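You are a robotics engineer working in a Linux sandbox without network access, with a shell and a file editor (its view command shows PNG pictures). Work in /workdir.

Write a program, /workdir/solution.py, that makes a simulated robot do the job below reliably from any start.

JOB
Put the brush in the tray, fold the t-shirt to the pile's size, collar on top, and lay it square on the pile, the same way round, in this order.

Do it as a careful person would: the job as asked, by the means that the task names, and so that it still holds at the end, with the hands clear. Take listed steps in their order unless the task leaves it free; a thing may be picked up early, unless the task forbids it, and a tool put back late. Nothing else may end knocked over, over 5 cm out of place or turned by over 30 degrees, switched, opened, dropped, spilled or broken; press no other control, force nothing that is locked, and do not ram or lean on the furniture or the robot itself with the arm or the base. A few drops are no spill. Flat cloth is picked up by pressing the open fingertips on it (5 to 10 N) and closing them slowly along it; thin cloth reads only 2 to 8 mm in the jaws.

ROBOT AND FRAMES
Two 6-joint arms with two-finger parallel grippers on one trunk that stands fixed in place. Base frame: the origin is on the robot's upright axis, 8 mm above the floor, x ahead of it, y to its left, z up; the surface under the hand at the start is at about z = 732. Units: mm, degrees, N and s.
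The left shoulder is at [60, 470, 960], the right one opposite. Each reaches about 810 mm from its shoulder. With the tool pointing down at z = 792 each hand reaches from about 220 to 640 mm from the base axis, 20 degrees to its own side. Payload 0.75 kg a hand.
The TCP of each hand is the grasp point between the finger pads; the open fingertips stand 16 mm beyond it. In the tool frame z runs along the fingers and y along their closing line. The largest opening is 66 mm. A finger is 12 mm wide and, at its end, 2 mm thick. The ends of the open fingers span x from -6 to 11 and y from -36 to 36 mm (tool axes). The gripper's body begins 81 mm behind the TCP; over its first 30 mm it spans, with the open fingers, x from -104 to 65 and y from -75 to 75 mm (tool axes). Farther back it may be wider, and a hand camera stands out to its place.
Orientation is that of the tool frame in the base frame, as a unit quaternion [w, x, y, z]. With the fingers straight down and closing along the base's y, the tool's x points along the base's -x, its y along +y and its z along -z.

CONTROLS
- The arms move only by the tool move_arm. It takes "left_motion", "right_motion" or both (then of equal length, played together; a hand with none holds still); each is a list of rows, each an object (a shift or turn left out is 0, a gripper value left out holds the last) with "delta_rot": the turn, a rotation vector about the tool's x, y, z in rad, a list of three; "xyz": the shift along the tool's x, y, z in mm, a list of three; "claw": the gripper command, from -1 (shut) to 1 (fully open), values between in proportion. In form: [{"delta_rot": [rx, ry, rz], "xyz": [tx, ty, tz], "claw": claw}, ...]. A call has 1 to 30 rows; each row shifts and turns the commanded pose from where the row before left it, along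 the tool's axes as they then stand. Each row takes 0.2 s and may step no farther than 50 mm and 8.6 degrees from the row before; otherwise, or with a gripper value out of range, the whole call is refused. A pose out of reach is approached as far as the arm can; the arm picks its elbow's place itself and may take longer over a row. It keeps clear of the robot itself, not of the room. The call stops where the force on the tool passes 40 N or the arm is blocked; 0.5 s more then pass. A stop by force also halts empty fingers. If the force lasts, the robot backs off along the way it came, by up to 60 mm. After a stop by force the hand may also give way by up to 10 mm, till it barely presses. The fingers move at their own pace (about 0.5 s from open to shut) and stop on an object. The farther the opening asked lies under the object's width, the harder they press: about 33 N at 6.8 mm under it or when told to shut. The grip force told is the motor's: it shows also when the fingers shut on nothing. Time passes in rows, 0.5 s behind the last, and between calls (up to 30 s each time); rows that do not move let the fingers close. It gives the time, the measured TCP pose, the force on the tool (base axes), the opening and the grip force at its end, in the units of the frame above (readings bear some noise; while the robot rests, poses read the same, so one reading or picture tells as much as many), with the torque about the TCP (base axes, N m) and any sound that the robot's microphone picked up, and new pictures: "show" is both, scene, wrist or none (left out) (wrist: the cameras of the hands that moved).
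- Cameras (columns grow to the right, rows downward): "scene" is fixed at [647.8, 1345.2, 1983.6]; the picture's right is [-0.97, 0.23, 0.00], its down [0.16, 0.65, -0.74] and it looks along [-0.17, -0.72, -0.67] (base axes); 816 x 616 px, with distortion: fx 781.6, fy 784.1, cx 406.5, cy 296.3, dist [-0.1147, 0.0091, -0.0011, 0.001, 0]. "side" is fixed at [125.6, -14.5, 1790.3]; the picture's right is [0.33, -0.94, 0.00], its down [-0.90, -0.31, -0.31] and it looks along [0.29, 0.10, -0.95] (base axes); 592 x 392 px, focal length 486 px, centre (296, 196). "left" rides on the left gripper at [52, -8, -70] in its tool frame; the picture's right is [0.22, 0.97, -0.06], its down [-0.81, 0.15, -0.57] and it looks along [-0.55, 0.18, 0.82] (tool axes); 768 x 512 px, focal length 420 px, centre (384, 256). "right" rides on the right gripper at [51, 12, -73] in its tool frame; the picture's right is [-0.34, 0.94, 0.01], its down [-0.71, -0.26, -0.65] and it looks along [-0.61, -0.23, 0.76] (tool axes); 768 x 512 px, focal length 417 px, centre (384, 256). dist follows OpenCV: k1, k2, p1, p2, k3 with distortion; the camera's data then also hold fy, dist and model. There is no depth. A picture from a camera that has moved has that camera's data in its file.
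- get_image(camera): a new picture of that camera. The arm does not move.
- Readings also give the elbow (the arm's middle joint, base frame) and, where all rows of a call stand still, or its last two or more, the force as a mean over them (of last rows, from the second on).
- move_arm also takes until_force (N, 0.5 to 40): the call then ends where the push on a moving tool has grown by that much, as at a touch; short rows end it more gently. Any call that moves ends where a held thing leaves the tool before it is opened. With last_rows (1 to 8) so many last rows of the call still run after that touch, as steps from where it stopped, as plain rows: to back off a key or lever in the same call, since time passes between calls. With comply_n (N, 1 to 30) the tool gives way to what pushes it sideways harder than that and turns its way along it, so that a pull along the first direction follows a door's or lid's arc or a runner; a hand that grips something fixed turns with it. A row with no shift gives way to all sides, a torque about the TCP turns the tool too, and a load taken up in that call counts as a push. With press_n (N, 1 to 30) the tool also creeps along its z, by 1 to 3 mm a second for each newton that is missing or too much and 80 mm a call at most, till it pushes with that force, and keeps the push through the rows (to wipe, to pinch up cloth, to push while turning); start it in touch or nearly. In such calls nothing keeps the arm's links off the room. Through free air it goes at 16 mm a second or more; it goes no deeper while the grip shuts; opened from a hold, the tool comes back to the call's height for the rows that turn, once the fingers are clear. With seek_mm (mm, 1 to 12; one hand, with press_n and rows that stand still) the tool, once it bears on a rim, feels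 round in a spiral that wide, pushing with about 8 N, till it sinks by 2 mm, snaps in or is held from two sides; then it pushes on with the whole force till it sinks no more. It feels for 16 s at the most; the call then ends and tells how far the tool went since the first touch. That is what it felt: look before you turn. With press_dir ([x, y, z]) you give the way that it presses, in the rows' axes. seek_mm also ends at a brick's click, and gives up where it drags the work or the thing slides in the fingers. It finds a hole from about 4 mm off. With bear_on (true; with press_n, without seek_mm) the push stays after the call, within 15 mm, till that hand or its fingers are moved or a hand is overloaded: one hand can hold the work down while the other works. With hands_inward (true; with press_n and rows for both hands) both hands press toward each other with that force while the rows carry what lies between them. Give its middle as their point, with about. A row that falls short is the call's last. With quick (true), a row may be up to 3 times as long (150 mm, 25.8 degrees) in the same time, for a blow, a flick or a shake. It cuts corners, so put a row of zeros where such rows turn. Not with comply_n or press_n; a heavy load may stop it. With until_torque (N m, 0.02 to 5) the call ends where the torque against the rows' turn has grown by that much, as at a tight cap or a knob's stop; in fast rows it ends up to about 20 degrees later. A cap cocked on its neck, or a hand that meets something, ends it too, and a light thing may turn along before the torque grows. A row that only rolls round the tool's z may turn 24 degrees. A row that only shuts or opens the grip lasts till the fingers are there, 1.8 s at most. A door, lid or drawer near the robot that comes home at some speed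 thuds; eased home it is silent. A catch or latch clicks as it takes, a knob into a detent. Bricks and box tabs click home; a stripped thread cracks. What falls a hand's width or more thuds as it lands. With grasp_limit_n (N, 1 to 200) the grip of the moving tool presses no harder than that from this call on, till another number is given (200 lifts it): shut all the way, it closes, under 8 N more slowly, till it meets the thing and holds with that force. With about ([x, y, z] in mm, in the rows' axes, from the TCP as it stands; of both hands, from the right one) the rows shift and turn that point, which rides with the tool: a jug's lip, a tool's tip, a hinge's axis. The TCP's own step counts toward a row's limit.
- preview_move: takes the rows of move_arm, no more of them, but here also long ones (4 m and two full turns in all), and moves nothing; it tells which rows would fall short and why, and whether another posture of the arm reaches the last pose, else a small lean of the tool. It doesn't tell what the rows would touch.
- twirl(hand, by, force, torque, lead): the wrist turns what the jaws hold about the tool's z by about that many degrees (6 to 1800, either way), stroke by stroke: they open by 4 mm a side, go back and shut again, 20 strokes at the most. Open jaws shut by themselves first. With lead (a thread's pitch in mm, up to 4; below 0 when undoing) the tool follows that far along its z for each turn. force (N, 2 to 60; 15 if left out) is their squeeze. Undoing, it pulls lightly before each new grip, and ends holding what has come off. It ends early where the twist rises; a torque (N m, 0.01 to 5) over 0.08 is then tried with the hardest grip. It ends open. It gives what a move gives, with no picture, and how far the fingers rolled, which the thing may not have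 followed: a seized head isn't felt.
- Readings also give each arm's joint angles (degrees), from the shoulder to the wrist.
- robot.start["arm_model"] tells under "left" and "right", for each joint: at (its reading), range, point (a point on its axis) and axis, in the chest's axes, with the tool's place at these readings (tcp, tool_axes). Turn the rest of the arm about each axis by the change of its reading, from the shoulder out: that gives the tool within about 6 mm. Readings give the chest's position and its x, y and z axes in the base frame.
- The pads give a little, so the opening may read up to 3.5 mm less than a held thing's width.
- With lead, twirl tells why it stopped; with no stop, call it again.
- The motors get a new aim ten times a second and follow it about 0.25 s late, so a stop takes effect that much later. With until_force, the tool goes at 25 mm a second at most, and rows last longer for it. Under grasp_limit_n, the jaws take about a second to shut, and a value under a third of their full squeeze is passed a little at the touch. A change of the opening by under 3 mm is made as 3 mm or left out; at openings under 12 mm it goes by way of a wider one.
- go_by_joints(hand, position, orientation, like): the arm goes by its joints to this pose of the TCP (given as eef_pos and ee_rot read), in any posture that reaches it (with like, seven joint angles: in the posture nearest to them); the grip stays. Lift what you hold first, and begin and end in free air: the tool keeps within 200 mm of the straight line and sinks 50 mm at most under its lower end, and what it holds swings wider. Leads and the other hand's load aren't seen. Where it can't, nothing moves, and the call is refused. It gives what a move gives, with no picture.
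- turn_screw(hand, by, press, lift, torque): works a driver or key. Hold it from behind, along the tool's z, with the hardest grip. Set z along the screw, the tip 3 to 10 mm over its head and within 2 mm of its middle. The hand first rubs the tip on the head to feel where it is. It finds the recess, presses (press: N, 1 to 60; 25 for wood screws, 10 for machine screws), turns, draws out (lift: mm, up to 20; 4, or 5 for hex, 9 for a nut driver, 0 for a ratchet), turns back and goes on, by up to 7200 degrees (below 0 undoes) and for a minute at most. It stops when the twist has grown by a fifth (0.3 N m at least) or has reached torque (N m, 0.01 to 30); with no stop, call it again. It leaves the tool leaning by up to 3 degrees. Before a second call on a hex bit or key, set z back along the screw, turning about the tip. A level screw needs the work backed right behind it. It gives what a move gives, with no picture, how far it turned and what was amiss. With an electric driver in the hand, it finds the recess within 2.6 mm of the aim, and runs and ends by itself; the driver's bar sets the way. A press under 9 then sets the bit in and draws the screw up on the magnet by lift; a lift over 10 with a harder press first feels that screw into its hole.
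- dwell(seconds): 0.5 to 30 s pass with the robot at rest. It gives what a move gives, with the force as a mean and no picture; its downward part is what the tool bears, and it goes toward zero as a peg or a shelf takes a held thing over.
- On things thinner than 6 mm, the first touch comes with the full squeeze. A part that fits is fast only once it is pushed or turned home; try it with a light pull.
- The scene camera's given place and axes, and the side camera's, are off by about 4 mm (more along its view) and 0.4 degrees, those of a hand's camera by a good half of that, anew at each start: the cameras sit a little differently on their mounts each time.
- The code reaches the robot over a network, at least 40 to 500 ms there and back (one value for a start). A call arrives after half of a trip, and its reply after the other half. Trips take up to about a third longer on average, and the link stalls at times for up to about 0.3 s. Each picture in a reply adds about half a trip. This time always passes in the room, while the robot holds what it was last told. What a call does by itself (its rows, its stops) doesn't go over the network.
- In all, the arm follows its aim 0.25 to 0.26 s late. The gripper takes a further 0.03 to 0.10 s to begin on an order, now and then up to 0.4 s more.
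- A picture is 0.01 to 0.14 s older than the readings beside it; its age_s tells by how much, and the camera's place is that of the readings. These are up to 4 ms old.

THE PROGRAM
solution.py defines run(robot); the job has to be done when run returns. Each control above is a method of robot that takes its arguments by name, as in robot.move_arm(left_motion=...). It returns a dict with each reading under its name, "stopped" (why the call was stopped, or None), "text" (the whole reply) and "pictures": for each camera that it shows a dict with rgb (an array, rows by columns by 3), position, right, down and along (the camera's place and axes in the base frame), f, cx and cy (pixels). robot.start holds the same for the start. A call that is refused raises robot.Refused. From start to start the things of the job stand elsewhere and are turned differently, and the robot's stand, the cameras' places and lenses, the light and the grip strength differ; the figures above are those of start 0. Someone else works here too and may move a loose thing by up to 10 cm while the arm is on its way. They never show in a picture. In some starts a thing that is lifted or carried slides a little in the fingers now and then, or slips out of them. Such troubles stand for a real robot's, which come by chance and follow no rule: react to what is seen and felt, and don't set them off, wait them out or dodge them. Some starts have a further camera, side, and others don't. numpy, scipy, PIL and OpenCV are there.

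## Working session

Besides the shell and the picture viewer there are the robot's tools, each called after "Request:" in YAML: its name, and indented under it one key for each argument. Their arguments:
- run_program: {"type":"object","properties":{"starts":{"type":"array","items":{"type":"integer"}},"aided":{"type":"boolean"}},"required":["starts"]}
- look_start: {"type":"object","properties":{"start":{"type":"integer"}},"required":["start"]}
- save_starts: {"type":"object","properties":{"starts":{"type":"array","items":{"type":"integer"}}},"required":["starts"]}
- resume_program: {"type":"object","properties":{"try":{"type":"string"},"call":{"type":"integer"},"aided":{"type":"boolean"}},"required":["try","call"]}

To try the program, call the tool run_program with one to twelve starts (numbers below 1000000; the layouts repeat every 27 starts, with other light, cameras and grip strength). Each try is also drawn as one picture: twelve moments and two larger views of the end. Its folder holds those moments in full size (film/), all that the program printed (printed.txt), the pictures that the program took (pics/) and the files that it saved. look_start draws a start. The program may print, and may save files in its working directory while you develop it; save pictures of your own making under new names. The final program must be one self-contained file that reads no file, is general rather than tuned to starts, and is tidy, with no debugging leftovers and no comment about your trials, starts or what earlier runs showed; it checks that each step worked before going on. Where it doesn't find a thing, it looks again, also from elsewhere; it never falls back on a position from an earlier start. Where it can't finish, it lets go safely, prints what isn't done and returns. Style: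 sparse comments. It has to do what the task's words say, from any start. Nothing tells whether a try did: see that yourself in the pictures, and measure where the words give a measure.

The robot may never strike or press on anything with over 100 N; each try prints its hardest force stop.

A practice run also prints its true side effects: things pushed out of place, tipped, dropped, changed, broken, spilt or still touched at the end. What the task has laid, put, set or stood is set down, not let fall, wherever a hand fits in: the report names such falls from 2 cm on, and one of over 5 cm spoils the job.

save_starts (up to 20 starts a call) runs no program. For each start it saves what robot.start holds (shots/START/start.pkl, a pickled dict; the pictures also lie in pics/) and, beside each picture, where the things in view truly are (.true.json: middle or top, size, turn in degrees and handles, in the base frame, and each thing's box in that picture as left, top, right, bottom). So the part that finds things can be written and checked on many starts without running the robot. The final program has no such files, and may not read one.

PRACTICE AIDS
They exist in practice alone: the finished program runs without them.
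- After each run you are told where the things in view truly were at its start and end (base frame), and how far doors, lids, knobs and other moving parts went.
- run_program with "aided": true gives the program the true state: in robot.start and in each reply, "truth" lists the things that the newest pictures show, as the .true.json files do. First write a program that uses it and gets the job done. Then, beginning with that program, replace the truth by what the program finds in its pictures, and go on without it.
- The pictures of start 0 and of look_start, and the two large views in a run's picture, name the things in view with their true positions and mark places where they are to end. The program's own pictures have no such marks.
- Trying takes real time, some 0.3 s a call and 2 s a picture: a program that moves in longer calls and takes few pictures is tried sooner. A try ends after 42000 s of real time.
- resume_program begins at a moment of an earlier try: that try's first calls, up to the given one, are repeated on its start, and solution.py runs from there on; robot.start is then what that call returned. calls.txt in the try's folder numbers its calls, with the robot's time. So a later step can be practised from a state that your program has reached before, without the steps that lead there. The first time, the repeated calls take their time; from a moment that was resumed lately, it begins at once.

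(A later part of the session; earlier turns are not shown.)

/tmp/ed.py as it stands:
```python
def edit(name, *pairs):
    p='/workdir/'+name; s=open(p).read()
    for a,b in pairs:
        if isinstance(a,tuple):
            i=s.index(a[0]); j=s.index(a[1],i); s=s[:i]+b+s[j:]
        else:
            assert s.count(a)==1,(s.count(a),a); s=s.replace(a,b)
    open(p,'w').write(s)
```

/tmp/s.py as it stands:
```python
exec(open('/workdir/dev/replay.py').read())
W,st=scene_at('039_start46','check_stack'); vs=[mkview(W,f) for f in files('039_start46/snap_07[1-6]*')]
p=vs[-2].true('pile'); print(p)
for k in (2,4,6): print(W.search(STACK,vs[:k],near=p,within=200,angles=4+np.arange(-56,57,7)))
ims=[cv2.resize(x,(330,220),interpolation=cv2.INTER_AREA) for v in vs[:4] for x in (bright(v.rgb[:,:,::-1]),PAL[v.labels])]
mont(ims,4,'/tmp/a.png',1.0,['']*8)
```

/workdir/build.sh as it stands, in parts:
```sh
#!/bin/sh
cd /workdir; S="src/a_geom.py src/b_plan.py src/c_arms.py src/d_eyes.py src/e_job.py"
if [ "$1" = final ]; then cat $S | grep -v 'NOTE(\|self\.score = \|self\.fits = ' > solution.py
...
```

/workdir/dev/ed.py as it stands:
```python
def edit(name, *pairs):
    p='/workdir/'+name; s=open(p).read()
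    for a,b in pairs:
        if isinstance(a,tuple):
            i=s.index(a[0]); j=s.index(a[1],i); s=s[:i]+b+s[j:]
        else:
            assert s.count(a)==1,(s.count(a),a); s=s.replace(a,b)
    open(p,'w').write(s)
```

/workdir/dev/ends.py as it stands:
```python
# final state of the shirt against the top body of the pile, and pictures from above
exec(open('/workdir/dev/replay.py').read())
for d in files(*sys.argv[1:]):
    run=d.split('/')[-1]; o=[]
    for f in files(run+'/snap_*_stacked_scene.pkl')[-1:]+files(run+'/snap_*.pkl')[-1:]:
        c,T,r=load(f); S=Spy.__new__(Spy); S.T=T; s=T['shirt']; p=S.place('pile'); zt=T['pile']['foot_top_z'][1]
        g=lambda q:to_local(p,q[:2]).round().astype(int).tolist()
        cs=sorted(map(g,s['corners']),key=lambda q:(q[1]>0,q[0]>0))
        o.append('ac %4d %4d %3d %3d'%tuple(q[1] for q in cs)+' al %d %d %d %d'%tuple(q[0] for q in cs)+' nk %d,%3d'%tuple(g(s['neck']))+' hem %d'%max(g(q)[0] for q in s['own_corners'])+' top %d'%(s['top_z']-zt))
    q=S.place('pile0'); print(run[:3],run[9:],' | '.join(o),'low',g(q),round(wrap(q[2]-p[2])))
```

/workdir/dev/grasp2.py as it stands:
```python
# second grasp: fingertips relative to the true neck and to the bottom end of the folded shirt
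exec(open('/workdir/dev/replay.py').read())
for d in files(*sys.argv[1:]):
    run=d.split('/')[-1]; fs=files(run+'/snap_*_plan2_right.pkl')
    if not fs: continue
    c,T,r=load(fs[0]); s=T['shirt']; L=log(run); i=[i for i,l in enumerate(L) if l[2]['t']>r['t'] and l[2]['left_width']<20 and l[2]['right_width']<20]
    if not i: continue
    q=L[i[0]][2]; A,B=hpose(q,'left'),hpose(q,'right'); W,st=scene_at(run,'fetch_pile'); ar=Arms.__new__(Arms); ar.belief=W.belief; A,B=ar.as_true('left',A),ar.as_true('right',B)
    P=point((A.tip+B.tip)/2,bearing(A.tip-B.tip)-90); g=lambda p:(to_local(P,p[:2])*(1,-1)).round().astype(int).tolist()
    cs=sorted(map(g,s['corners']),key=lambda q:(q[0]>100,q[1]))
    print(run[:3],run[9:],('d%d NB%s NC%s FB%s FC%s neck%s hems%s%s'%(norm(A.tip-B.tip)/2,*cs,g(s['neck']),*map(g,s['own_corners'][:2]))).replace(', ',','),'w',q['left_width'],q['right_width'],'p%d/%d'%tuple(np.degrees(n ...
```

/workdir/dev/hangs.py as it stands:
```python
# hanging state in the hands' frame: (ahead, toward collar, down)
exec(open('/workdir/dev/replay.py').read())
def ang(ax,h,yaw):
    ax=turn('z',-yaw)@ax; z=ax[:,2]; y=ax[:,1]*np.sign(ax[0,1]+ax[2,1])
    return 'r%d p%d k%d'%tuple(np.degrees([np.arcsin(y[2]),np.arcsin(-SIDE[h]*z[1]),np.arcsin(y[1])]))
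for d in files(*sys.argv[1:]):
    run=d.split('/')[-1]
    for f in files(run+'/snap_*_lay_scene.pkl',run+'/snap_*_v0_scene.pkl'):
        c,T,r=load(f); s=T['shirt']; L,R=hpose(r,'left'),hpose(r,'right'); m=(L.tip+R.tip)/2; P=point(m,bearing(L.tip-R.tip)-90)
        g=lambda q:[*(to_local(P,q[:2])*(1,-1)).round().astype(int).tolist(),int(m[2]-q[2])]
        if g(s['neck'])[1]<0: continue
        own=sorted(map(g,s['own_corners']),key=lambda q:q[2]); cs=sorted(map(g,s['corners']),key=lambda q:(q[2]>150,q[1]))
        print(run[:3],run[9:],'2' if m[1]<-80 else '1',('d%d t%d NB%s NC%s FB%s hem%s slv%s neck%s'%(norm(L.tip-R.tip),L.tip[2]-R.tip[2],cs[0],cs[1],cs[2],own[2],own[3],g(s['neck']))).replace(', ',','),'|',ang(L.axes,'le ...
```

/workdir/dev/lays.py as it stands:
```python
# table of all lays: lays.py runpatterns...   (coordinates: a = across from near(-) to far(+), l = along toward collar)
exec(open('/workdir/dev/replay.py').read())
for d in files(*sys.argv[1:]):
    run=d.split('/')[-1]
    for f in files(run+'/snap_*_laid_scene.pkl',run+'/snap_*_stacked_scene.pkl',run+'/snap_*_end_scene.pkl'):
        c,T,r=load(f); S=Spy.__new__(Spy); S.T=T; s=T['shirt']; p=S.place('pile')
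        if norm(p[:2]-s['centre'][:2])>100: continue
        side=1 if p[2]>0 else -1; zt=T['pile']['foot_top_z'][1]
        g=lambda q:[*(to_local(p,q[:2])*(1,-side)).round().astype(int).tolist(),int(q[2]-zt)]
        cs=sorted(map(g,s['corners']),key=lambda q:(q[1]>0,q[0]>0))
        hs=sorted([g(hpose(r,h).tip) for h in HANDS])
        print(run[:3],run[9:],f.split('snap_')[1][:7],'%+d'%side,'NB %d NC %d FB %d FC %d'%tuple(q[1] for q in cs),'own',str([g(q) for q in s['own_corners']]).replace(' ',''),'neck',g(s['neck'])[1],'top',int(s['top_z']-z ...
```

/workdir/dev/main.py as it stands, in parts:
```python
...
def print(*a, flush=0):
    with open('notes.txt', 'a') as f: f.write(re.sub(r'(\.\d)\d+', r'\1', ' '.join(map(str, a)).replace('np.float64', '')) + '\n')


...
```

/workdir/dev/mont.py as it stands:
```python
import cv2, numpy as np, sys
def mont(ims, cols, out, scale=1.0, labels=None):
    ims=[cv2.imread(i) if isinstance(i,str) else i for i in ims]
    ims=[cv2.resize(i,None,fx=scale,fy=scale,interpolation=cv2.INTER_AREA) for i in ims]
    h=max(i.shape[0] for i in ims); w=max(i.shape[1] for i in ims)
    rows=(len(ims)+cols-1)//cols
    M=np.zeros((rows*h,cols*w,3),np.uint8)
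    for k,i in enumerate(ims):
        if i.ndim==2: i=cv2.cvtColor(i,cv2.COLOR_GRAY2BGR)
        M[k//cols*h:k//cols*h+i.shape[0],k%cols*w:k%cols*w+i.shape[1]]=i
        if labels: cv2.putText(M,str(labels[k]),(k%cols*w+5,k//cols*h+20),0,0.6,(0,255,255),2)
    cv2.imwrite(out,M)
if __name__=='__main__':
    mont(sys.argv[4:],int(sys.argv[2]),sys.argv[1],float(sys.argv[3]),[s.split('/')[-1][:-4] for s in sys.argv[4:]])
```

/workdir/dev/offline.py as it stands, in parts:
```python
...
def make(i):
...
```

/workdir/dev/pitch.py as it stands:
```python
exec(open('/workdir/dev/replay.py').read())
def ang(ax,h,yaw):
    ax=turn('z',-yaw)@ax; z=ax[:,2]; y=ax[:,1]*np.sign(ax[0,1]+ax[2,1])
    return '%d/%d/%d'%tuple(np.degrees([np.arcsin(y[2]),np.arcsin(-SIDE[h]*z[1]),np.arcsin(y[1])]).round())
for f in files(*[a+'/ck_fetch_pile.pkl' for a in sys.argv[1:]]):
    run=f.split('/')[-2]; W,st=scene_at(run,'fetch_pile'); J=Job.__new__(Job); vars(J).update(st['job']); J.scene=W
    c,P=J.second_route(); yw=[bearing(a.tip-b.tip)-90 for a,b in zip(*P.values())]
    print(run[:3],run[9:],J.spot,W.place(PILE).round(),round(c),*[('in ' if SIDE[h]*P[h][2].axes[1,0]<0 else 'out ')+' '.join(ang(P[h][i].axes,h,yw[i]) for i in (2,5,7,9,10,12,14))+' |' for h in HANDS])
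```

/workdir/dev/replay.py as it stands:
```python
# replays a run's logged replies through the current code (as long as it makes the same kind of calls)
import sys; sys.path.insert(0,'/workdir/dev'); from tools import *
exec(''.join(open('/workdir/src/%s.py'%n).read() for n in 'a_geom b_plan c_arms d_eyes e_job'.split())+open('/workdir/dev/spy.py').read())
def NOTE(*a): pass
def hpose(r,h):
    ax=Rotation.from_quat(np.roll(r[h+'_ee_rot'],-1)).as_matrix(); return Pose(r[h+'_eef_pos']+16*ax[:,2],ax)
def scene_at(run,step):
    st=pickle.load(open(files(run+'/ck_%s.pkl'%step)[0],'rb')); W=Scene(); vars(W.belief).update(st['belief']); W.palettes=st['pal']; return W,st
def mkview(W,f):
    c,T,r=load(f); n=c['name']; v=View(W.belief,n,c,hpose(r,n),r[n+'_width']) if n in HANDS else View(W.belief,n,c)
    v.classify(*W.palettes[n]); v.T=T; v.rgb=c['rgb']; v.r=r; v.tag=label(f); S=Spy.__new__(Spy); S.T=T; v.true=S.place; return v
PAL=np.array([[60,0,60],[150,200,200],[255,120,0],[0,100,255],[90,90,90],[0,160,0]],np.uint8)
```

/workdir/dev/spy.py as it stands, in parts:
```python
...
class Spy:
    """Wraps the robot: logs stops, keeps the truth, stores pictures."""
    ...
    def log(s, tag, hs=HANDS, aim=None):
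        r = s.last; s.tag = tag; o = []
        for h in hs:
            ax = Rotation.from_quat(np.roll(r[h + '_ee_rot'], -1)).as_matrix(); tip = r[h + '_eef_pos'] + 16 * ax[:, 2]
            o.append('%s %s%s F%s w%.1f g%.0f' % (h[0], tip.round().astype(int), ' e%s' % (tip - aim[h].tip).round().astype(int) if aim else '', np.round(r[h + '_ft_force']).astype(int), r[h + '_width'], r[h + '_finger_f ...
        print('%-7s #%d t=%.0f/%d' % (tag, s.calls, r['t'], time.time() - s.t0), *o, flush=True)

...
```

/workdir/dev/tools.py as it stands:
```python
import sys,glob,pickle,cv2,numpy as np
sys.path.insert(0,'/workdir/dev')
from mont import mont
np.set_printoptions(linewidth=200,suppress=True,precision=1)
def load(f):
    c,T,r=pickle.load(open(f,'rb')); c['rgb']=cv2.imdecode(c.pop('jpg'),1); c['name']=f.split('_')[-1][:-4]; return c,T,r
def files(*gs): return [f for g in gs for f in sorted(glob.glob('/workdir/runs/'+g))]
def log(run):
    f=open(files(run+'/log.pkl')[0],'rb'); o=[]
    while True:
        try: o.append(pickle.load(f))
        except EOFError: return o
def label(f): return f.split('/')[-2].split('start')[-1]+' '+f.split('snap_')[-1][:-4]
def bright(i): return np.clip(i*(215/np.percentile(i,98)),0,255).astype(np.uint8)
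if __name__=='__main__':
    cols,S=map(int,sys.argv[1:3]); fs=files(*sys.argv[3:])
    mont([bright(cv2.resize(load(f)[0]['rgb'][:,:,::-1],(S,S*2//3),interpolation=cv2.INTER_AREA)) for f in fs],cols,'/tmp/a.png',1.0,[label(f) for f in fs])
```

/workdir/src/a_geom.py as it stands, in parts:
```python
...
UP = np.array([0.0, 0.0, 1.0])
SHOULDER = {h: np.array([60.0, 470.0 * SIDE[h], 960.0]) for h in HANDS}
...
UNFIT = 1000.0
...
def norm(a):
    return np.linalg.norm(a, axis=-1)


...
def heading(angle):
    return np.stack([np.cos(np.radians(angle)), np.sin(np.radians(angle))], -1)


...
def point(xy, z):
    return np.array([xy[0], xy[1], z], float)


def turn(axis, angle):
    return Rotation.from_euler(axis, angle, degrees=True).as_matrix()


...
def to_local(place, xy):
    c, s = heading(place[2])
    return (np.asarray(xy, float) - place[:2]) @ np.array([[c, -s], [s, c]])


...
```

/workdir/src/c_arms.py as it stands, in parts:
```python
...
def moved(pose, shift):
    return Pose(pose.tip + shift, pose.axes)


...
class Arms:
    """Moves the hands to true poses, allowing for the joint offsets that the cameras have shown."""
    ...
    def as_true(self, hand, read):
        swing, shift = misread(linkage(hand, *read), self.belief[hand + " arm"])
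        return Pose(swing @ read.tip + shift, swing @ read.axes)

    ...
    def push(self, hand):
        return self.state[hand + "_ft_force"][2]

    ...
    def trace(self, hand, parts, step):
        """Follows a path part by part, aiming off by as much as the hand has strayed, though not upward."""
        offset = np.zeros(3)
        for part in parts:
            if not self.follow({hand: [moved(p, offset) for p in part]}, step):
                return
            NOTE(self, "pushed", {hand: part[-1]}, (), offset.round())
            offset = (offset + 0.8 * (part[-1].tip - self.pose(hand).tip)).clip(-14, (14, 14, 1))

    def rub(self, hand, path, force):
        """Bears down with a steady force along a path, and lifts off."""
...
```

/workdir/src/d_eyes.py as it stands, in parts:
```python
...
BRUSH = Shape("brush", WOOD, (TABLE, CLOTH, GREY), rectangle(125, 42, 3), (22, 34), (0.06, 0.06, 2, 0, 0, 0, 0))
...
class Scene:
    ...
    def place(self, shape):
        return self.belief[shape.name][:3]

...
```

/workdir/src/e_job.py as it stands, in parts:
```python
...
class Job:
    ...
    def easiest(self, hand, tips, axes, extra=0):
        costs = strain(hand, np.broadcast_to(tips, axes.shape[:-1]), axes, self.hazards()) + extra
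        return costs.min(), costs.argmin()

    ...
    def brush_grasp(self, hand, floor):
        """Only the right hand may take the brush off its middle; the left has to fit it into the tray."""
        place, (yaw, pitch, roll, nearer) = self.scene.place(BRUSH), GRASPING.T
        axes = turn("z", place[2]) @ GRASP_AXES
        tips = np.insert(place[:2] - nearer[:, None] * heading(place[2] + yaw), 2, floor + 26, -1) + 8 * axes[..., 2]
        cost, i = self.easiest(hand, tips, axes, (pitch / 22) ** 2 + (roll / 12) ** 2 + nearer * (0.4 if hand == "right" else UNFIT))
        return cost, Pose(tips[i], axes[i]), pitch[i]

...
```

View /tmp/a.png

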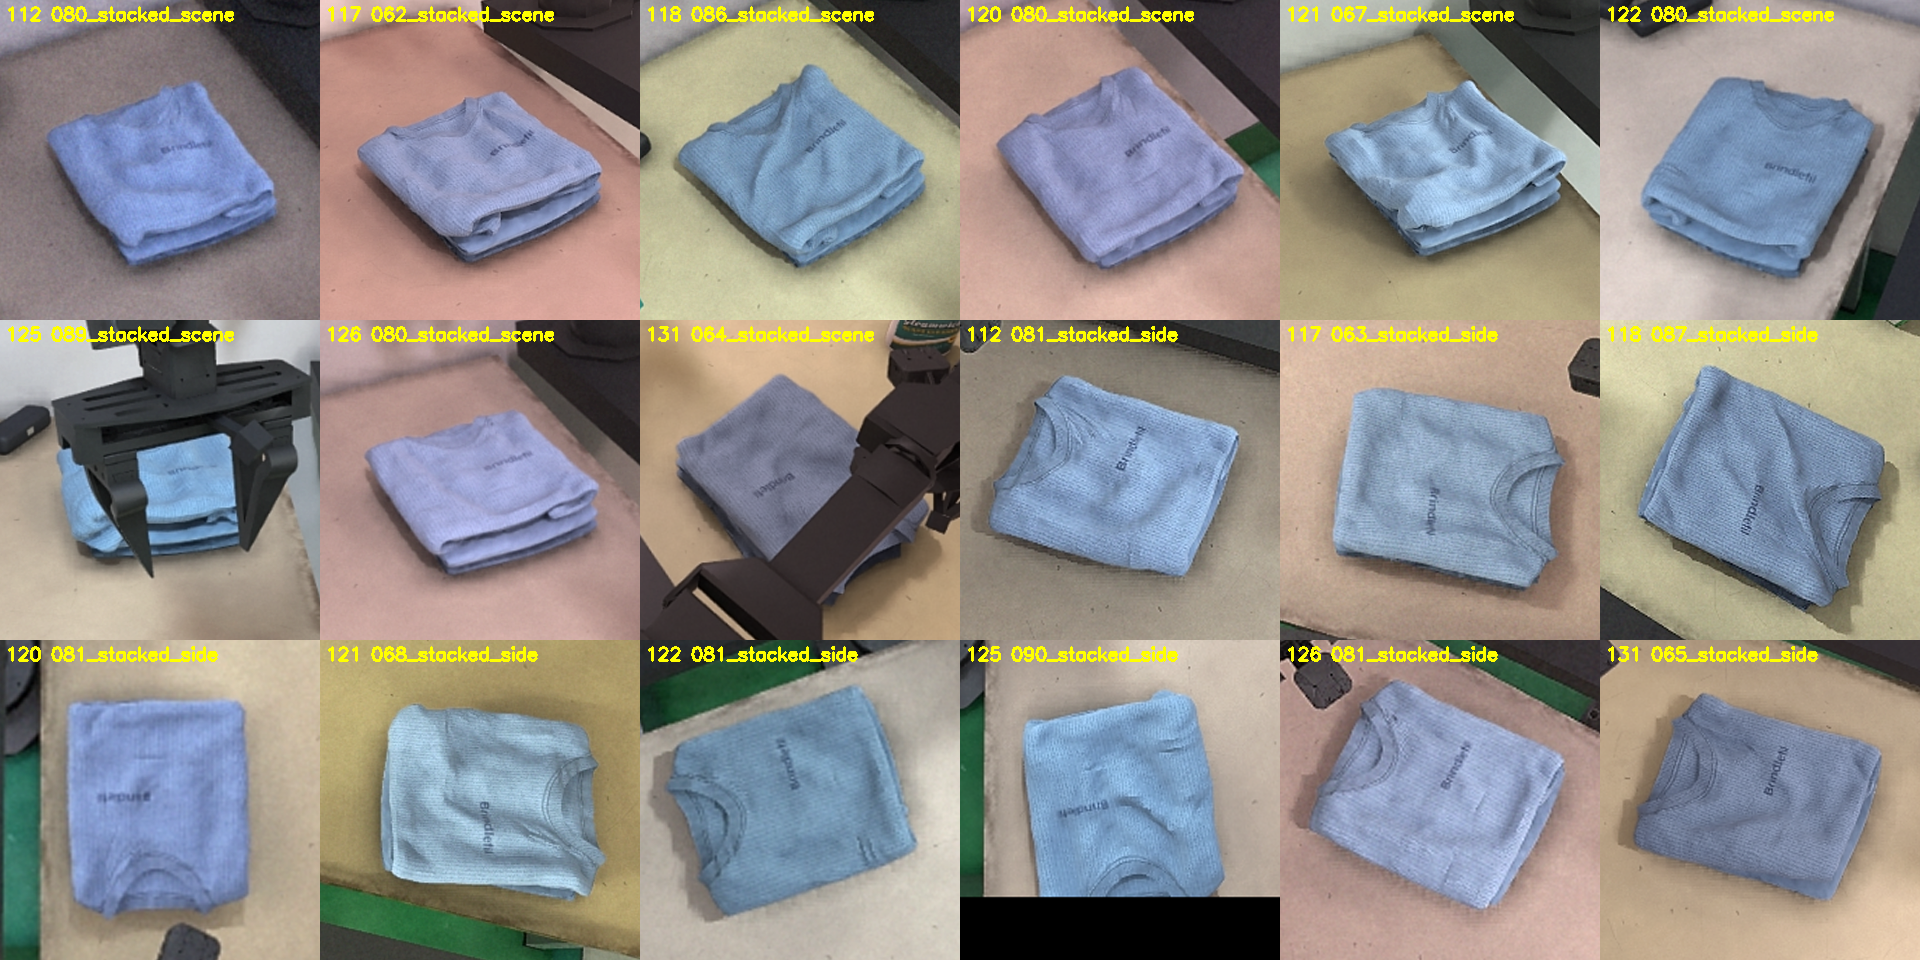

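```bash
cd /workdir; sed -i "s/,'size',np.round(s\['size'\]\[:2\]).astype(int))/)/" dev/ends.py; python3 dev/ends.py '052*'; python3 - <<'E'
exec(open('/workdir/dev/replay.py').read())
c,T,r=load(files('052_start120/snap_*.pkl')[-1]); print(T['shirt']); print(T['pile'])
E
cut -c1-170 runs/052_start125/notes.txt | sed -n '1,14p;/check_stack/,$p'; cut -c1-150 runs/052_start131/notes.txt | head -8
```

```text
052 112 ac  -96 -112  94 122 al -151 117 -141 133 nk 135, -4 hem 118 top 43 | ac  -95 -112  95 122 al -150 116 -142 134 nk 136, -4 hem 118 top 43 low [9, -13] -4
052 117 ac -104 -125 103 113 al -146 126 -141 131 nk 139,-15 hem 140 top 45 | ac -103 -125 105 114 al -147 126 -140 131 nk 139,-14 hem 141 top 46 low [11, -6] -3
052 118 ac -113 -116 102 127 al -137 118 -151 117 nk 131, -6 hem 110 top 42 | ac -113 -116 101 127 al -139 119 -151 118 nk 132, -5 hem 110 top 42 low [15, -3] -3
052 120 ac -114 -119 115 120 al -146 117 -140 123 nk 135, -7 hem 118 top 34 | ac -112 -121 117 120 al -149 116 -138 125 nk 135, -8 hem 118 top 34 low [11, -8] -3
052 121 ac -118 -124 103 110 al -139 113 -135 126 nk 133, -4 hem 121 top 40 | ac -120 -125 104 111 al -140 116 -134 126 nk 135, -3 hem 122 top 40 low [11, -6] -3
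052 122 ac -118 -123 106 118 al -139 130 -148 125 nk 139, -8 hem 133 top 45 | ac -117 -121 106 120 al -140 131 -148 124 nk 139, -6 hem 133 top 45 low [11, -9] -2
052 125 ac -107 -125 114 118 al -154 112 -146 104 nk 125, -5 hem 120 top 50 | ac -105 -126 115 119 al -153 114 -145 106 nk 128, -3 hem 122 top 49 low [23, -3] -8
052 126 ac -111 -119 117 121 al -139 132 -123 132 nk 146, -4 hem 133 top 34 | ac -110 -118 110 121 al -140 132 -131 132 nk 146, -3 hem 134 top 33 low [11, -9] -2
052 131 ac -104 -112  84 115 al -143 123 -136 137 nk 141, -1 hem 129 top 52 | ac -105 -114  85 114 al -144 123 -135 139 nk 142, -1 hem 130 top 51 low [10, -9] -2
{'name': 'blue work t-shirt', 'centre': [406.0, -487.0, 790.0], 'corners': [[533.0, -358.0, 787.0], [271.0, -379.0, 799.0], [276.0, -608.0, 801.0], [541.0, -599.0, 794.0]], 'top_z': 814.0, 'own_corners': [[532.0, -467.0, 781.0], [539.0, -540.0, 781.0], [441.0, -427.0, 789.0], [442.0, -545.0, 781.0]], 'lies_open': 0.28, 'neck': [552.0, -485.0, 783.0]}
{'name': 'folded blue work t-shirt', 'centre': [417.0, -486.0, 769.0], 'size': [234.0, 303.0, 21.0], 'yaw': -86.0, 'tilt': 0, 'foot_top_z': [758.0, 780.0]}
== survey #16 t=24/28 zt+2 s[-5  1  0][308 655] p[-4  3  1][289 221] b[-7  5  0] t[-3  0  0]
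grasp   #22 t=37/37 r e[6 2 14] F[-2 -1 8] w20.4 g32
brush   #25 t=39/41 right None 10.1 zt+2 s[-5 1 0][308 655] p[-4 3 1][289 221] b[-5 -1 0] t[-3 0 0]
grasp   #31 t=49/48 r e[5 2 15] F[-9 -6 7] w20.2 g33
brush   #34 t=51/53 right None 10.0 zt+1 s[-5 1 0][308 655] p[-4 3 1][289 221] b[-4 -1 0] t[-3 0 0]
grasp   #40 t=61/59 r e[7 3 15] F[-4 -2 6] w20.4 g29
brush   #43 t=64/63 right None 10.2 zt+1 s[-5 1 0][308 655] p[-4 3 1][289 221] b[-4 -2 0] t[-3 0 0]
grasp   #49 t=75/71 r e[6 3 16] F[-11 -6 7] w19.9 g32
brush   #52 t=77/75 right None 10.6 zt+1 s[-5 1 0][308 655] p[-4 2 1][289 221] b[-4 -1 0] t[-3 0 0]
grasp   #58 t=87/81 r e[6 2 15] F[-6 -4 6] w20.9 g33
brush   #61 t=89/86 right None 1010.9 zt+1 s[-4 1 0][308 655] p[-4 2 1][289 221] b[-4 -1 0] t[-3 0 0]
grasp   #67 t=99/94 r e[6 2 16] F[-10 -6 7] w20.4 g33
brush   #70 t=101/98 right None 1011.9 zt+1 s[-4 1 0][308 655] p[-4 2 1][289 221] b[-5 -2 0] t[-3 0 0]
grasp   #76 t=111/105 r e[3 -1 3] F[-3 -2 3] w45.0 g32
== check_stack #245 t=407/2220 
stroke  #245 t=407/2224 [-146 -81 0] 38 to [450 -280 -65] lean 29
pushed  #249 t=418/2230 r e[-8 6 -5] F[5 15 3] w7.9 g0 [0 0 0]
pushed  #250 t=419/2241 r e[2 -5 -5] F[4 9 3] w7.5 g0 [6 -5 1]
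pushed  #251 t=421/2257 r e[0 -1 -5] F[4 7 3] w7.5 g0 [4 -1 1]
tracked #255 t=425/2267 zt-0 p[-8 11 0][288 245] pile [449 -288 -65] low [13 -14] -3 | shirt [440 -269 -67] corners [[-145,115],[-154,-106],[111,-126],[105,118]] neck [12
stroke  #255 t=425/2267 [152 54 180] 68 to [413 -228 -50] lean 23
pushed  #259 t=434/2271 r e[3 -15 -3] F[10 -4 4] w8.1 g0 [0 0 0]
pushed  #260 t=436/2282 r e[-1 -11 -3] F[-8 -6 7] w8.6 g0 [-2 12 1]
pushed  #261 t=438/2302 r e[0 -5 -3] F[-7 -6 5] w8.5 g0 [-2 14 1]
tracked #265 t=443/2315 zt-0 p[-13 11 2][289 245] pile [405 -228 -50] low [10 -11] -2 | shirt [392 -212 -51] corners [[-146,114],[-154,-107],[112,-125],[104,119]] neck [1
stroke  #265 t=443/2315 [-146 -54 0] 68 to [454 -266 -34] lean 33
pushed  #269 t=455/2320 r e[-11 9 -2] F[1 13 5] w8.2 g0 [0 0 0]
pushed  #270 t=457/2334 r e[-1 0 -1] F[1 11 4] w7.9 g0 [9 -7 1]
pushed  #271 t=459/2358 r e[2 0 -1] F[0 10 6] w7.9 g0 [10 -7 1]
tracked #275 t=464/2377 zt-0 p[-10 18 3][289 245] pile [463 -281 -38] low [2 -9] -2 | shirt [448 -268 -39] corners [[-146,113],[-152,-107],[114,-124],[104,120]] neck [126
stroke  #275 t=464/2377 [152 81 180] 38 to [431 -248 -22] lean 30
pushed  #279 t=475/2383 r e[7 -11 -3] F[16 1 3] w6.5 g0 [0 0 0]
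pushed  #280 t=477/2399 r e[10 -31 -3] F[12 -5 4] w7.3 g0 [-6 9 1]
pushed  #281 t=479/2424 r e[-7 -2 -3] F[6 -2 5] w7.3 g0 [-14 14 1]
tracked #285 t=484/2437 zt-0 p[-18 6 -1][289 246] pile [408 -264 -20] low [17 -1] -8 | shirt [391 -257 -22] corners [[-142,116],[-152,-104],[113,-126],[108,118]] neck [12
stroke  #285 t=484/2437 [72 -117 90] 26 to [409 -233 -13] lean 29
pushed  #289 t=493/2444 r e[-8 -15 -2] F[-20 -11 24] w10.1 g4 [0 0 0]
   ! 290 pushed ['stopped in row 3 (right hand): the force on the tool passed its limit at 48 N (the readings are from after the stop); the commanded pose is now the meas
tracked #295 t=501/2454 zt-0 p[-15 13 2][288 245] pile [408 -264 -20] low [17 -1] -8 | shirt [391 -257 -22] corners [[-142,116],[-152,-104],[113,-126],[108,118]] neck [12
stroke  #295 t=501/2454 [-96 117 -90] 104 to [410 -354 23] lean 23
pushed  #299 t=509/2458 r e[-3 4 -5] F[9 12 3] w7.8 g0 [0 0 0]
pushed  #300 t=511/2478 r e[1 -6 -5] F[4 6 2] w7.5 g0 [2 -4 1]
pushed  #301 t=513/2505 r e[-1 0 -4] F[4 6 4] w7.5 g0 [1 1 1]
pushed  #302 t=515/2536 r e[-3 4 -4] F[2 6 0] w7.8 g0 [2 1 1]
tracked #306 t=520/2557 zt-0 p[-10 -3 -1][288 246] pile [419 -368 18] low [24 -1] -8 | shirt [401 -373 16] corners [[107,119],[-143,115],[-153,-105],[114,-126]] neck [128
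stroke  #306 t=520/2557 [24 117 -90] 52 to [432 -413 12] lean 34
pushed  #310 t=528/2561 r e[-7 10 -6] F[3 9 2] w7.7 g0 [0 0 0]
pushed  #311 t=529/2567 r e[-5 7 -6] F[2 11 1] w7.5 g0 [6 -8 1]
pushed  #312 t=531/2588 r e[3 -4 -6] F[0 4 -1] w7.5 g0 [10 -14 1]
tracked #316 t=536/2603 zt-0 p[-11 -2 -1][288 246] pile [431 -425 13] low [23 -3] -8 | shirt [412 -429 11] corners [[106,119],[-145,115],[-153,-105],[114,-126]] neck [128
== return_pile #317 t=538/2604 
== leave_off #319 t=543/2606 
== survey #16 t=25/34 zt+7 s[-5 -1  0][306 652] p[-5  1  0][290 222] b[-5  2  2] t[-3 -3  0]
brush   #22 t=37/44 right None 3.7 zt+7 s[-5 -1 0][306 652] p[-5 1 0][290 222] b[-3 -3 1] t[-3 -3 0]
grasp   #29 t=50/52 r e[9 4 16] F[8 5 14] w0.0 g20
brush   #32 t=54/58 right None 3.7 zt+7 s[-5 -1 0][306 652] p[-5 1 0][290 222] b[-2 -2 0] t[-2 -3 0]
grasp   #38 t=66/66 r e[2 3 2] F[-10 -2 7] w48.5 g23
brush   #48 t=81/170 right 25 19.7 zt+7 s[-5 -1 0][306 652] p[-5 1 0][290 222] b[-3 1 1] t[-2 -3 0]
grasp   #55 t=97/193 l e[3 0 3] F[-9 12 2] w42.8 g26
brush   #66 t=112/225 left 0 0.0 zt+7 s[-5 -1 0][306 652] p[-5 1 0][290 222] b[-2 -2 0] t[-2 -3 0]
```

```bash
cd /workdir && python3 dev/hangs.py '051_start1[01][91]' '052*' | grep ' 2 d' | awk '{print $2,$4,$5,$6,$9,$10,$11,$13,$14,$15,$17,$18,$19}'; python3 dev/lays.py '051_start1[01][91]' '052*' | grep _lai | awk '{print $2,$6,$8,$10,$12,$18,$19}'; python3 dev/grasp2.py '052*' | awk '{print $2,$3,$4,$5,$8,$11,$12,$13}'; cd dev; python3 tools.py 4 480 '052_start125/snap_01[5-9]*' '052_start125/snap_03[3-5]*' '052_start131/snap_01[5-9]*'  '052_start131/snap_02[0-2]*'
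```

```text
109 d231 t-7 NB[-28,-129,-5] hem[-11,135,304] slv[37,53,395] neck[17,150,74] r60 p26 k0 r29 p29 k10
111 d233 t-32 NB[-30,-127,1] hem[-18,165,283] slv[29,74,388] neck[6,157,64] r57 p26 k0 r41 p9 k0
112 d237 t-10 NB[-20,-136,-6] hem[-34,122,303] slv[19,56,392] neck[3,149,70] r58 p27 k0 r27 p0 k-3
117 d227 t-4 NB[-6,-132,6] hem[-16,139,296] slv[42,48,388] neck[13,151,68] r59 p32 k1 r37 p0 k-2
118 d227 t10 NB[9,-138,11] hem[-9,124,317] slv[39,53,402] neck[3,143,83] r76 p40 k-3 r29 p12 k-5
120 d223 t-1 NB[-11,-138,0] hem[-19,127,296] slv[29,36,392] neck[7,145,74] r62 p30 k1 r29 p1 k0
121 d230 t-9 NB[-17,-139,0] hem[-29,110,311] slv[41,25,401] neck[8,144,90] r60 p40 k0 r28 p20 k-3
122 d227 t-5 NB[-20,-131,-2] hem[-9,128,299] slv[27,30,394] neck[14,144,79] r54 p28 k0 r30 p20 k0
125 d228 t-15 NB[1,-147,11] hem[-28,94,303] slv[49,3,386] neck[10,132,78] r60 p51 k-1 r51 p18 k0
126 d230 t-7 NB[-20,-129,-2] hem[-26,150,292] slv[27,61,395] neck[-7,154,73] r61 p30 k-2 r28 p-1 k0
131 d213 t1 NB[-3,-138,-5] hem[-17,137,296] slv[29,50,395] neck[9,148,73] r50 p32 k1 r35 p1 k-1
109 -106 -81 122 126 55 [[-120,-90,18],[108,-85,18]]
111 -97 -83 121 118 48 [[-130,-77,20],[91,-94,18]]
112 -90 -71 91 122 43 [[-128,-80,21],[114,-77,22]]
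117 -93 -113 100 112 49 [[-121,-95,28],[108,-93,19]]
118 -95 -105 103 127 48 [[-107,-111,27],[92,-93,18]]
120 -95 -72 114 119 50 [[-118,-93,24],[107,-91,18]]
121 -103 -109 101 109 49 [[-120,-96,22],[106,-87,18]]
122 -103 -75 105 117 54 [[-115,-95,22],[104,-95,15]]
125 -99 -91 113 118 55 [[-121,-94,19],[112,-87,20]]
126 -98 -110 116 120 49 [[-121,-90,24],[106,-82,21]]
131 -93 -68 80 112 51 [[-112,-98,23],[128,-88,15]]
112 d115 NB[-26,-138] NC[-33,124] neck[93,138] 7.4 6.8 p30/18
117 d114 NB[-10,-130] NC[-22,138] neck[90,147] 7.7 6.6 p31/18
118 d118 NB[-15,-133] NC[-33,125] neck[94,145] 7.3 6.6 p30/18
120 d116 NB[-25,-135] NC[-28,130] neck[93,144] 7.8 7.3 p29/19
121 d112 NB[-13,-135] NC[-20,139] neck[103,140] 7.6 6.2 p30/19
122 d117 NB[-23,-129] NC[-29,140] neck[87,148] 8.6 6.5 p30/18
125 d116 NB[-28,-141] NC[-24,131] neck[95,138] 8.6 6.2 p30/9
126 d116 NB[-17,-131] NC[-27,142] neck[88,155] 7.6 7.3 p30/18
131 d114 NB[-22,-137] NC[-28,126] neck[93,142] 7.4 7.1 p29/20
```

View /tmp/a.png

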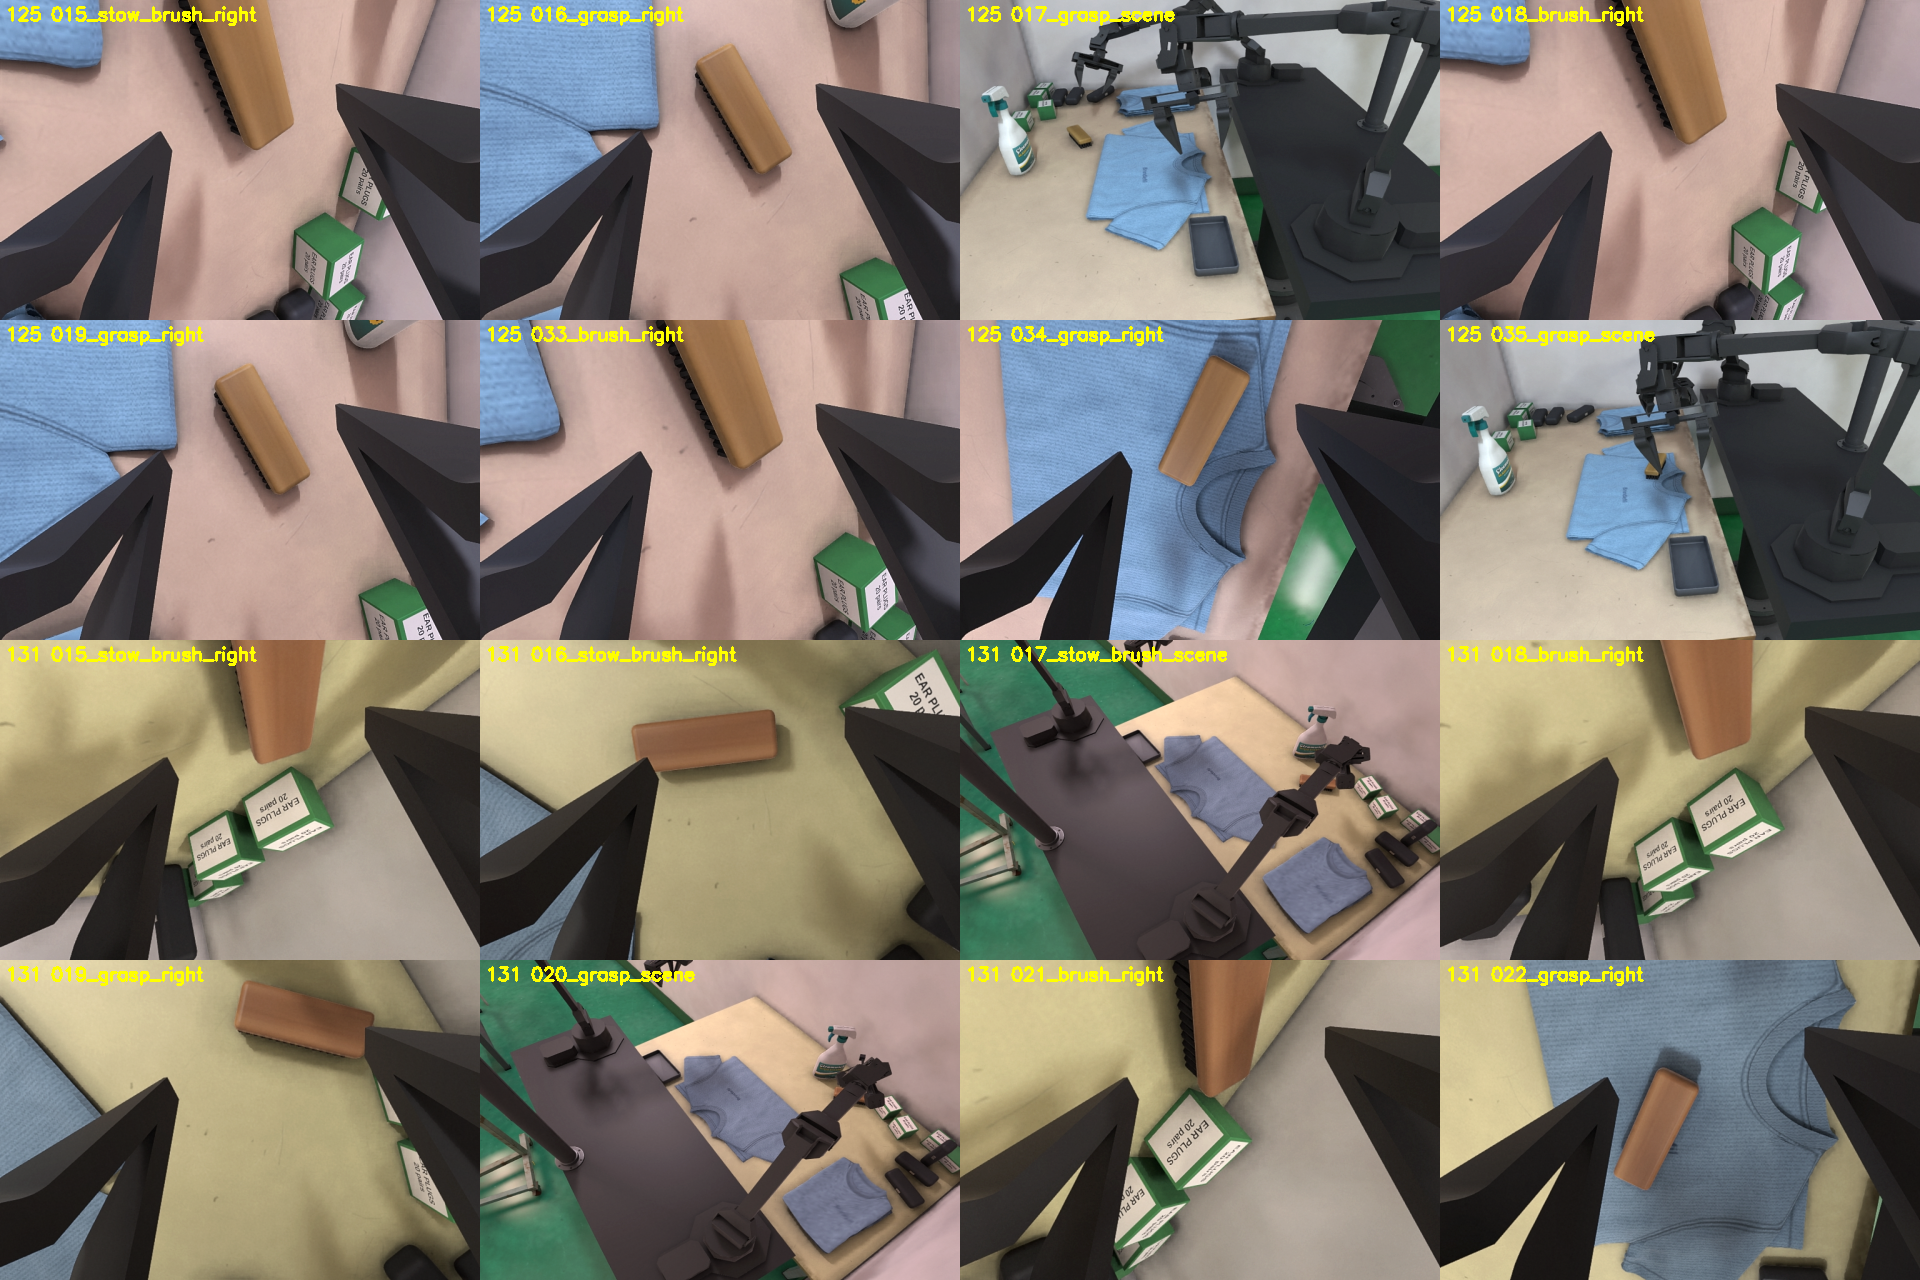

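```bash
cd /workdir && cat > dev/brushes.py <<'E'
# fingertips in the true brush's frame during right-hand picks
exec(open('/workdir/dev/replay.py').read())
for d in files(*sys.argv[1:]):
    run=d.split('/')[-1]; W,st=scene_at(run,'stow_brush'); ar=Arms.__new__(Arms); ar.belief=W.belief; S=Spy.__new__(Spy); S.T=dict(load(files(run+'/snap_003*')[0])[1]); zt=S.T['tray']['foot_top_z'][0]; n=0
    for name,kw,r in log(run):
        for t in r.get('truth',[]):
            if t['name']=='brush': S.T['brush']=t
        b=S.place('brush'); p=ar.as_true('right',hpose(r,'right')); w=r['right_width']
        if b[0]>520 and name=='move_arm' and norm(p.tip[:2]-b[:2])<120 and p.tip[2]<zt+70 and n<14:
            n+=1; f=lambda q:[*to_local(b,q[:2]).round().astype(int).tolist(),int(q[2]-zt)]
            print(run[9:],'t%.0f'%r['t'],b.round(),'z',(p.axes[:,2]@turn('z',b[2])).round(2).tolist(),f(p.tip+w/2*p.axes[:,1]),f(p.tip-w/2*p.axes[:,1]),'w',w,np.round(r['right_ft_force']))
E
python3 dev/brushes.py 052_start125 052_start131
```

```text
125 t32 [ 678. -126.  -58.] z [-0.01, 0.57, -0.82] [-5, 5, 66] [-5, -49, 29] w 66.0 [-13.  -8.   3.]
125 t33 [ 678. -126.  -58.] z [-0.01, 0.57, -0.82] [-7, 6, 66] [-7, -48, 28] w 66.0 [-13.  -8.   2.]
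125 t35 [ 678. -126.  -58.] z [-0.01, 0.57, -0.82] [-6, 22, 41] [-6, -32, 4] w 66.0 [-14.  -9.   4.]
125 t37 [ 689. -119.  -59.] z [-0.02, 0.6, -0.8] [-6, -2, 43] [-6, -18, 30] w 20.4 [-2. -1.  8.]
125 t45 [ 679. -125.  -59.] z [-0.01, 0.57, -0.82] [-3, 4, 65] [-3, -51, 27] w 66.0 [-12.  -8.   3.]
125 t46 [ 679. -125.  -59.] z [-0.01, 0.57, -0.82] [-5, 7, 65] [-6, -47, 27] w 66.0 [-13.  -7.   2.]
125 t48 [ 679. -125.  -59.] z [-0.01, 0.57, -0.82] [-5, 21, 41] [-5, -33, 3] w 66.0 [-14.  -8.   3.]
125 t49 [ 690. -118.  -60.] z [-0.02, 0.6, -0.8] [-5, -3, 43] [-4, -19, 31] w 20.2 [-9. -6.  7.]
125 t57 [ 679. -124.  -60.] z [-0.01, 0.57, -0.82] [-1, 5, 65] [-2, -50, 27] w 65.8 [-13.  -7.   3.]
125 t58 [ 679. -124.  -60.] z [-0.01, 0.57, -0.82] [-3, 8, 64] [-3, -47, 27] w 65.8 [-13.  -8.   3.]
125 t60 [ 679. -124.  -60.] z [-0.02, 0.57, -0.82] [-4, 22, 39] [-4, -32, 2] w 65.8 [-14.  -9.   3.]
125 t61 [ 692. -117.  -61.] z [-0.02, 0.6, -0.8] [-4, -2, 43] [-4, -18, 30] w 20.4 [-4. -2.  6.]
125 t70 [ 682. -122.  -61.] z [-0.01, 0.57, -0.82] [-1, 6, 65] [-1, -49, 27] w 66.0 [-13.  -8.   2.]
125 t71 [ 682. -122.  -61.] z [-0.01, 0.57, -0.82] [-3, 8, 64] [-3, -47, 27] w 66.0 [-14.  -8.   2.]
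131 t44 [ 735. -235.  137.] z [-0.32, -0.24, -0.92] [57, 16, 50] [49, 80, 36] w 66.0 [-14.  -5.   2.]
131 t46 [ 735. -235.  137.] z [-0.32, -0.25, -0.91] [55, 11, 57] [47, 75, 43] w 66.0 [-15.  -7.   2.]
131 t47 [ 738. -234.  136.] z [-0.32, -0.28, -0.9] [51, 3, 41] [41, 67, 25] w 66.0 [-14.  -5.  10.]
131 t48 [ 739. -234.  136.] z [-0.33, -0.3, -0.9] [50, 1, 41] [39, 64, 24] w 66.0 [-3.  1. 11.]
131 t50 [ 739. -237.  138.] z [-0.35, -0.3, -0.89] [46, 24, 41] [46, 24, 41] w 0.0 [ 8.  5. 14.]
131 t61 [ 749. -229.  132.] z [-0.34, -0.56, -0.75] [21, -7, 56] [4, 48, 23] w 66.0 [-12.  -4.   3.]
131 t62 [ 749. -229.  132.] z [-0.34, -0.56, -0.75] [19, -10, 62] [2, 45, 29] w 66.0 [-16.  -4.   3.]
131 t64 [ 751. -228.  132.] z [-0.35, -0.59, -0.73] [12, -25, 41] [-6, 28, 6] w 66.0 [-19.  -5.   9.]
131 t66 [ 756. -228.  142.] z [-0.45, -0.54, -0.71] [9, -20, 41] [3, 20, 15] w 48.5 [-10.  -2.   7.]
131 t68 [ 747. -235.  145.] z [-0.44, -0.45, -0.78] [9, -20, 43] [7, 21, 20] w 47.1 [-2.  0. -5.]
```

```bash
cd /workdir && python3 - <<'E'
exec(open('/workdir/dev/ed.py').read())
edit('src/e_job.py',('''        cost, i = self.easiest(hand, tips, axes, (pitch / 22) ** 2 + (roll / 12) ** 2 + nearer * (0.4 if hand == "right" else UNFIT))
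''','''        # A hand that leans sideways aims farther, for its upper finger to get over the brush.
        across = point(heading(place[2] + 90), 0)
        tips += 14 * np.outer(axes[..., 2] @ across, across)
        dislike = (pitch / 22) ** 2 + (roll / 12) ** 2 + nearer * (0.4 if hand == "right" else UNFIT)
        cost, i = self.easiest(hand, tips, axes, dislike)
'''))
edit('src/c_arms.py',('''        """Follows a path part by part, aiming off by as much as the hand has strayed, though not upward."""
        offset = np.zeros(3)
''','''        """Follows a path part by part, aiming off by as much as the hand has strayed; upward only if it scrapes."""
        offset, relief = np.zeros(3), 0
'''),('''[moved(p, offset) for p in part]''','''[moved(p, offset + relief * UP) for p in part]'''),
('''.clip(-14, (14, 14, 1))
''','''.clip(-14, (14, 14, 1))
            relief += np.clip((self.push(hand) - 12) / 3, 0, 4)
'''))
E
python3 dev/pitch.py '052*'; cat runs/05[12]*/notes.txt | grep ^pushed | sed 's/.*e\[[-0-9]* [-0-9]* \([-0-9]*\)\] F\[[-0-9]* [-0-9]* \([-0-9]*\)\].*/\1 \2/' | awk '$2>10' | tr '\n' ';'
cat > /tmp/p.py <<'E'
exec(open('/workdir/dev/offline.py').read().split("if __name__")[0])
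for i in range(27):
    J=make(i); W=J.scene; J.obstacles={}; J.clutter[:]=False; c,g,p=J.brush_grasp('right',W.table); b=W.place(BRUSH)
    print('%d:%d/c%d/r%d'%(i,norm(b[:2]-SHOULDER['right'][:2]),c,np.degrees(np.arcsin(abs(g.axes[2,1])))),end=' ')
E
python3 /tmp/p.py
```

```text
052 112 [480. 126. -15.] [ 408. -243.  -90.] 19 in 40/30/0 40/30/0 60/30/0 60/30/0 60/30/0 39/29/-10 29/29/-10 | out 40/20/0 60/20/0 30/0/0 40/0/0 40/0/0 40/0/0 40/0/0 |
052 117 [570. 126. -15.] [ 414. -231.  -88.] 21 in 40/30/0 40/30/0 60/30/0 50/30/0 50/30/0 39/29/-10 28/28/-20 | out 40/20/0 70/20/0 40/0/0 40/0/0 40/0/0 40/0/0 40/0/0 |
052 118 [480. 126. -15.] [ 411. -246.  -85.] 24 in 40/30/0 50/30/0 70/30/0 68/29/-10 59/29/-10 39/29/-10 28/28/-20 | out 40/20/0 60/20/0 30/20/0 40/20/0 40/20/0 40/20/0 40/30/0 |
052 120 [570.  98. -15.] [ 389. -236.  -87.] 21 in 40/30/0 40/30/0 60/30/0 50/30/0 50/30/0 39/29/-10 28/28/-20 | out 40/20/0 60/20/0 30/0/0 40/0/0 40/0/0 40/0/0 30/0/0 |
052 121 [570.  98. -15.] [ 394. -238.  -82.] 28 out 29/29/-10 40/30/0 60/40/0 40/40/0 40/40/0 40/40/0 37/37/-20 | out 40/20/0 60/20/0 30/20/0 40/20/0 40/20/0 40/20/0 40/30/0 |
052 122 [570.  98. -15.] [ 405. -234.  -91.] 18 in 40/30/0 40/30/0 50/30/0 50/30/0 50/30/0 39/29/-10 29/29/-10 | out 40/20/0 60/20/0 30/20/0 40/0/0 40/0/0 40/0/0 40/0/0 |
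052 125 [540. 126. -15.] [ 438. -244.  -77.] 39 out 20/30/0 40/30/0 60/50/0 40/50/0 40/50/0 40/40/0 50/40/0 | out 40/10/0 70/20/0 50/20/0 40/20/0 40/20/0 30/20/0 20/20/0 |
052 126 [570.  98. -15.] [ 401. -244.  -88.] 21 in 40/30/0 40/30/0 60/30/0 59/29/-10 59/29/-10 39/29/-10 28/28/-20 | out 40/20/0 60/20/0 30/0/0 40/0/0 40/0/0 40/0/0 40/0/0 |
052 131 [480. 154. -15.] [ 416. -206.  -85.] 18 in 40/30/0 40/30/0 50/30/0 40/30/0 40/30/0 39/29/-10 28/28/-20 | out 40/20/0 60/20/0 40/0/0 40/0/0 40/0/0 40/0/0 40/0/0 |
-2 24;0:693/c5/r12 1:726/c6/r7 2:686/c6/r18 3:572/c0/r0 4:642/c1/r4 5:686/c3/r4 6:662/c4/r18 7:663/c5/r24 8:702/c4/r3 9:564/c0/r0 10:683/c3/r8 11:695/c3/r0 12:607/c0/r4 13:701/c6/r16 14:605/c0/r4 15:703/c8/r21 16:690/c5/r12 17:707/c1011/r34 18:626/c1/r14 19:607/c0/r4 20:645/c3/r14 21:674/c5/r18 22:583/c0/r5 23:666/c4/r18 24:663/c5/r24 25:672/c4/r18 26:726/c10/r17 
```

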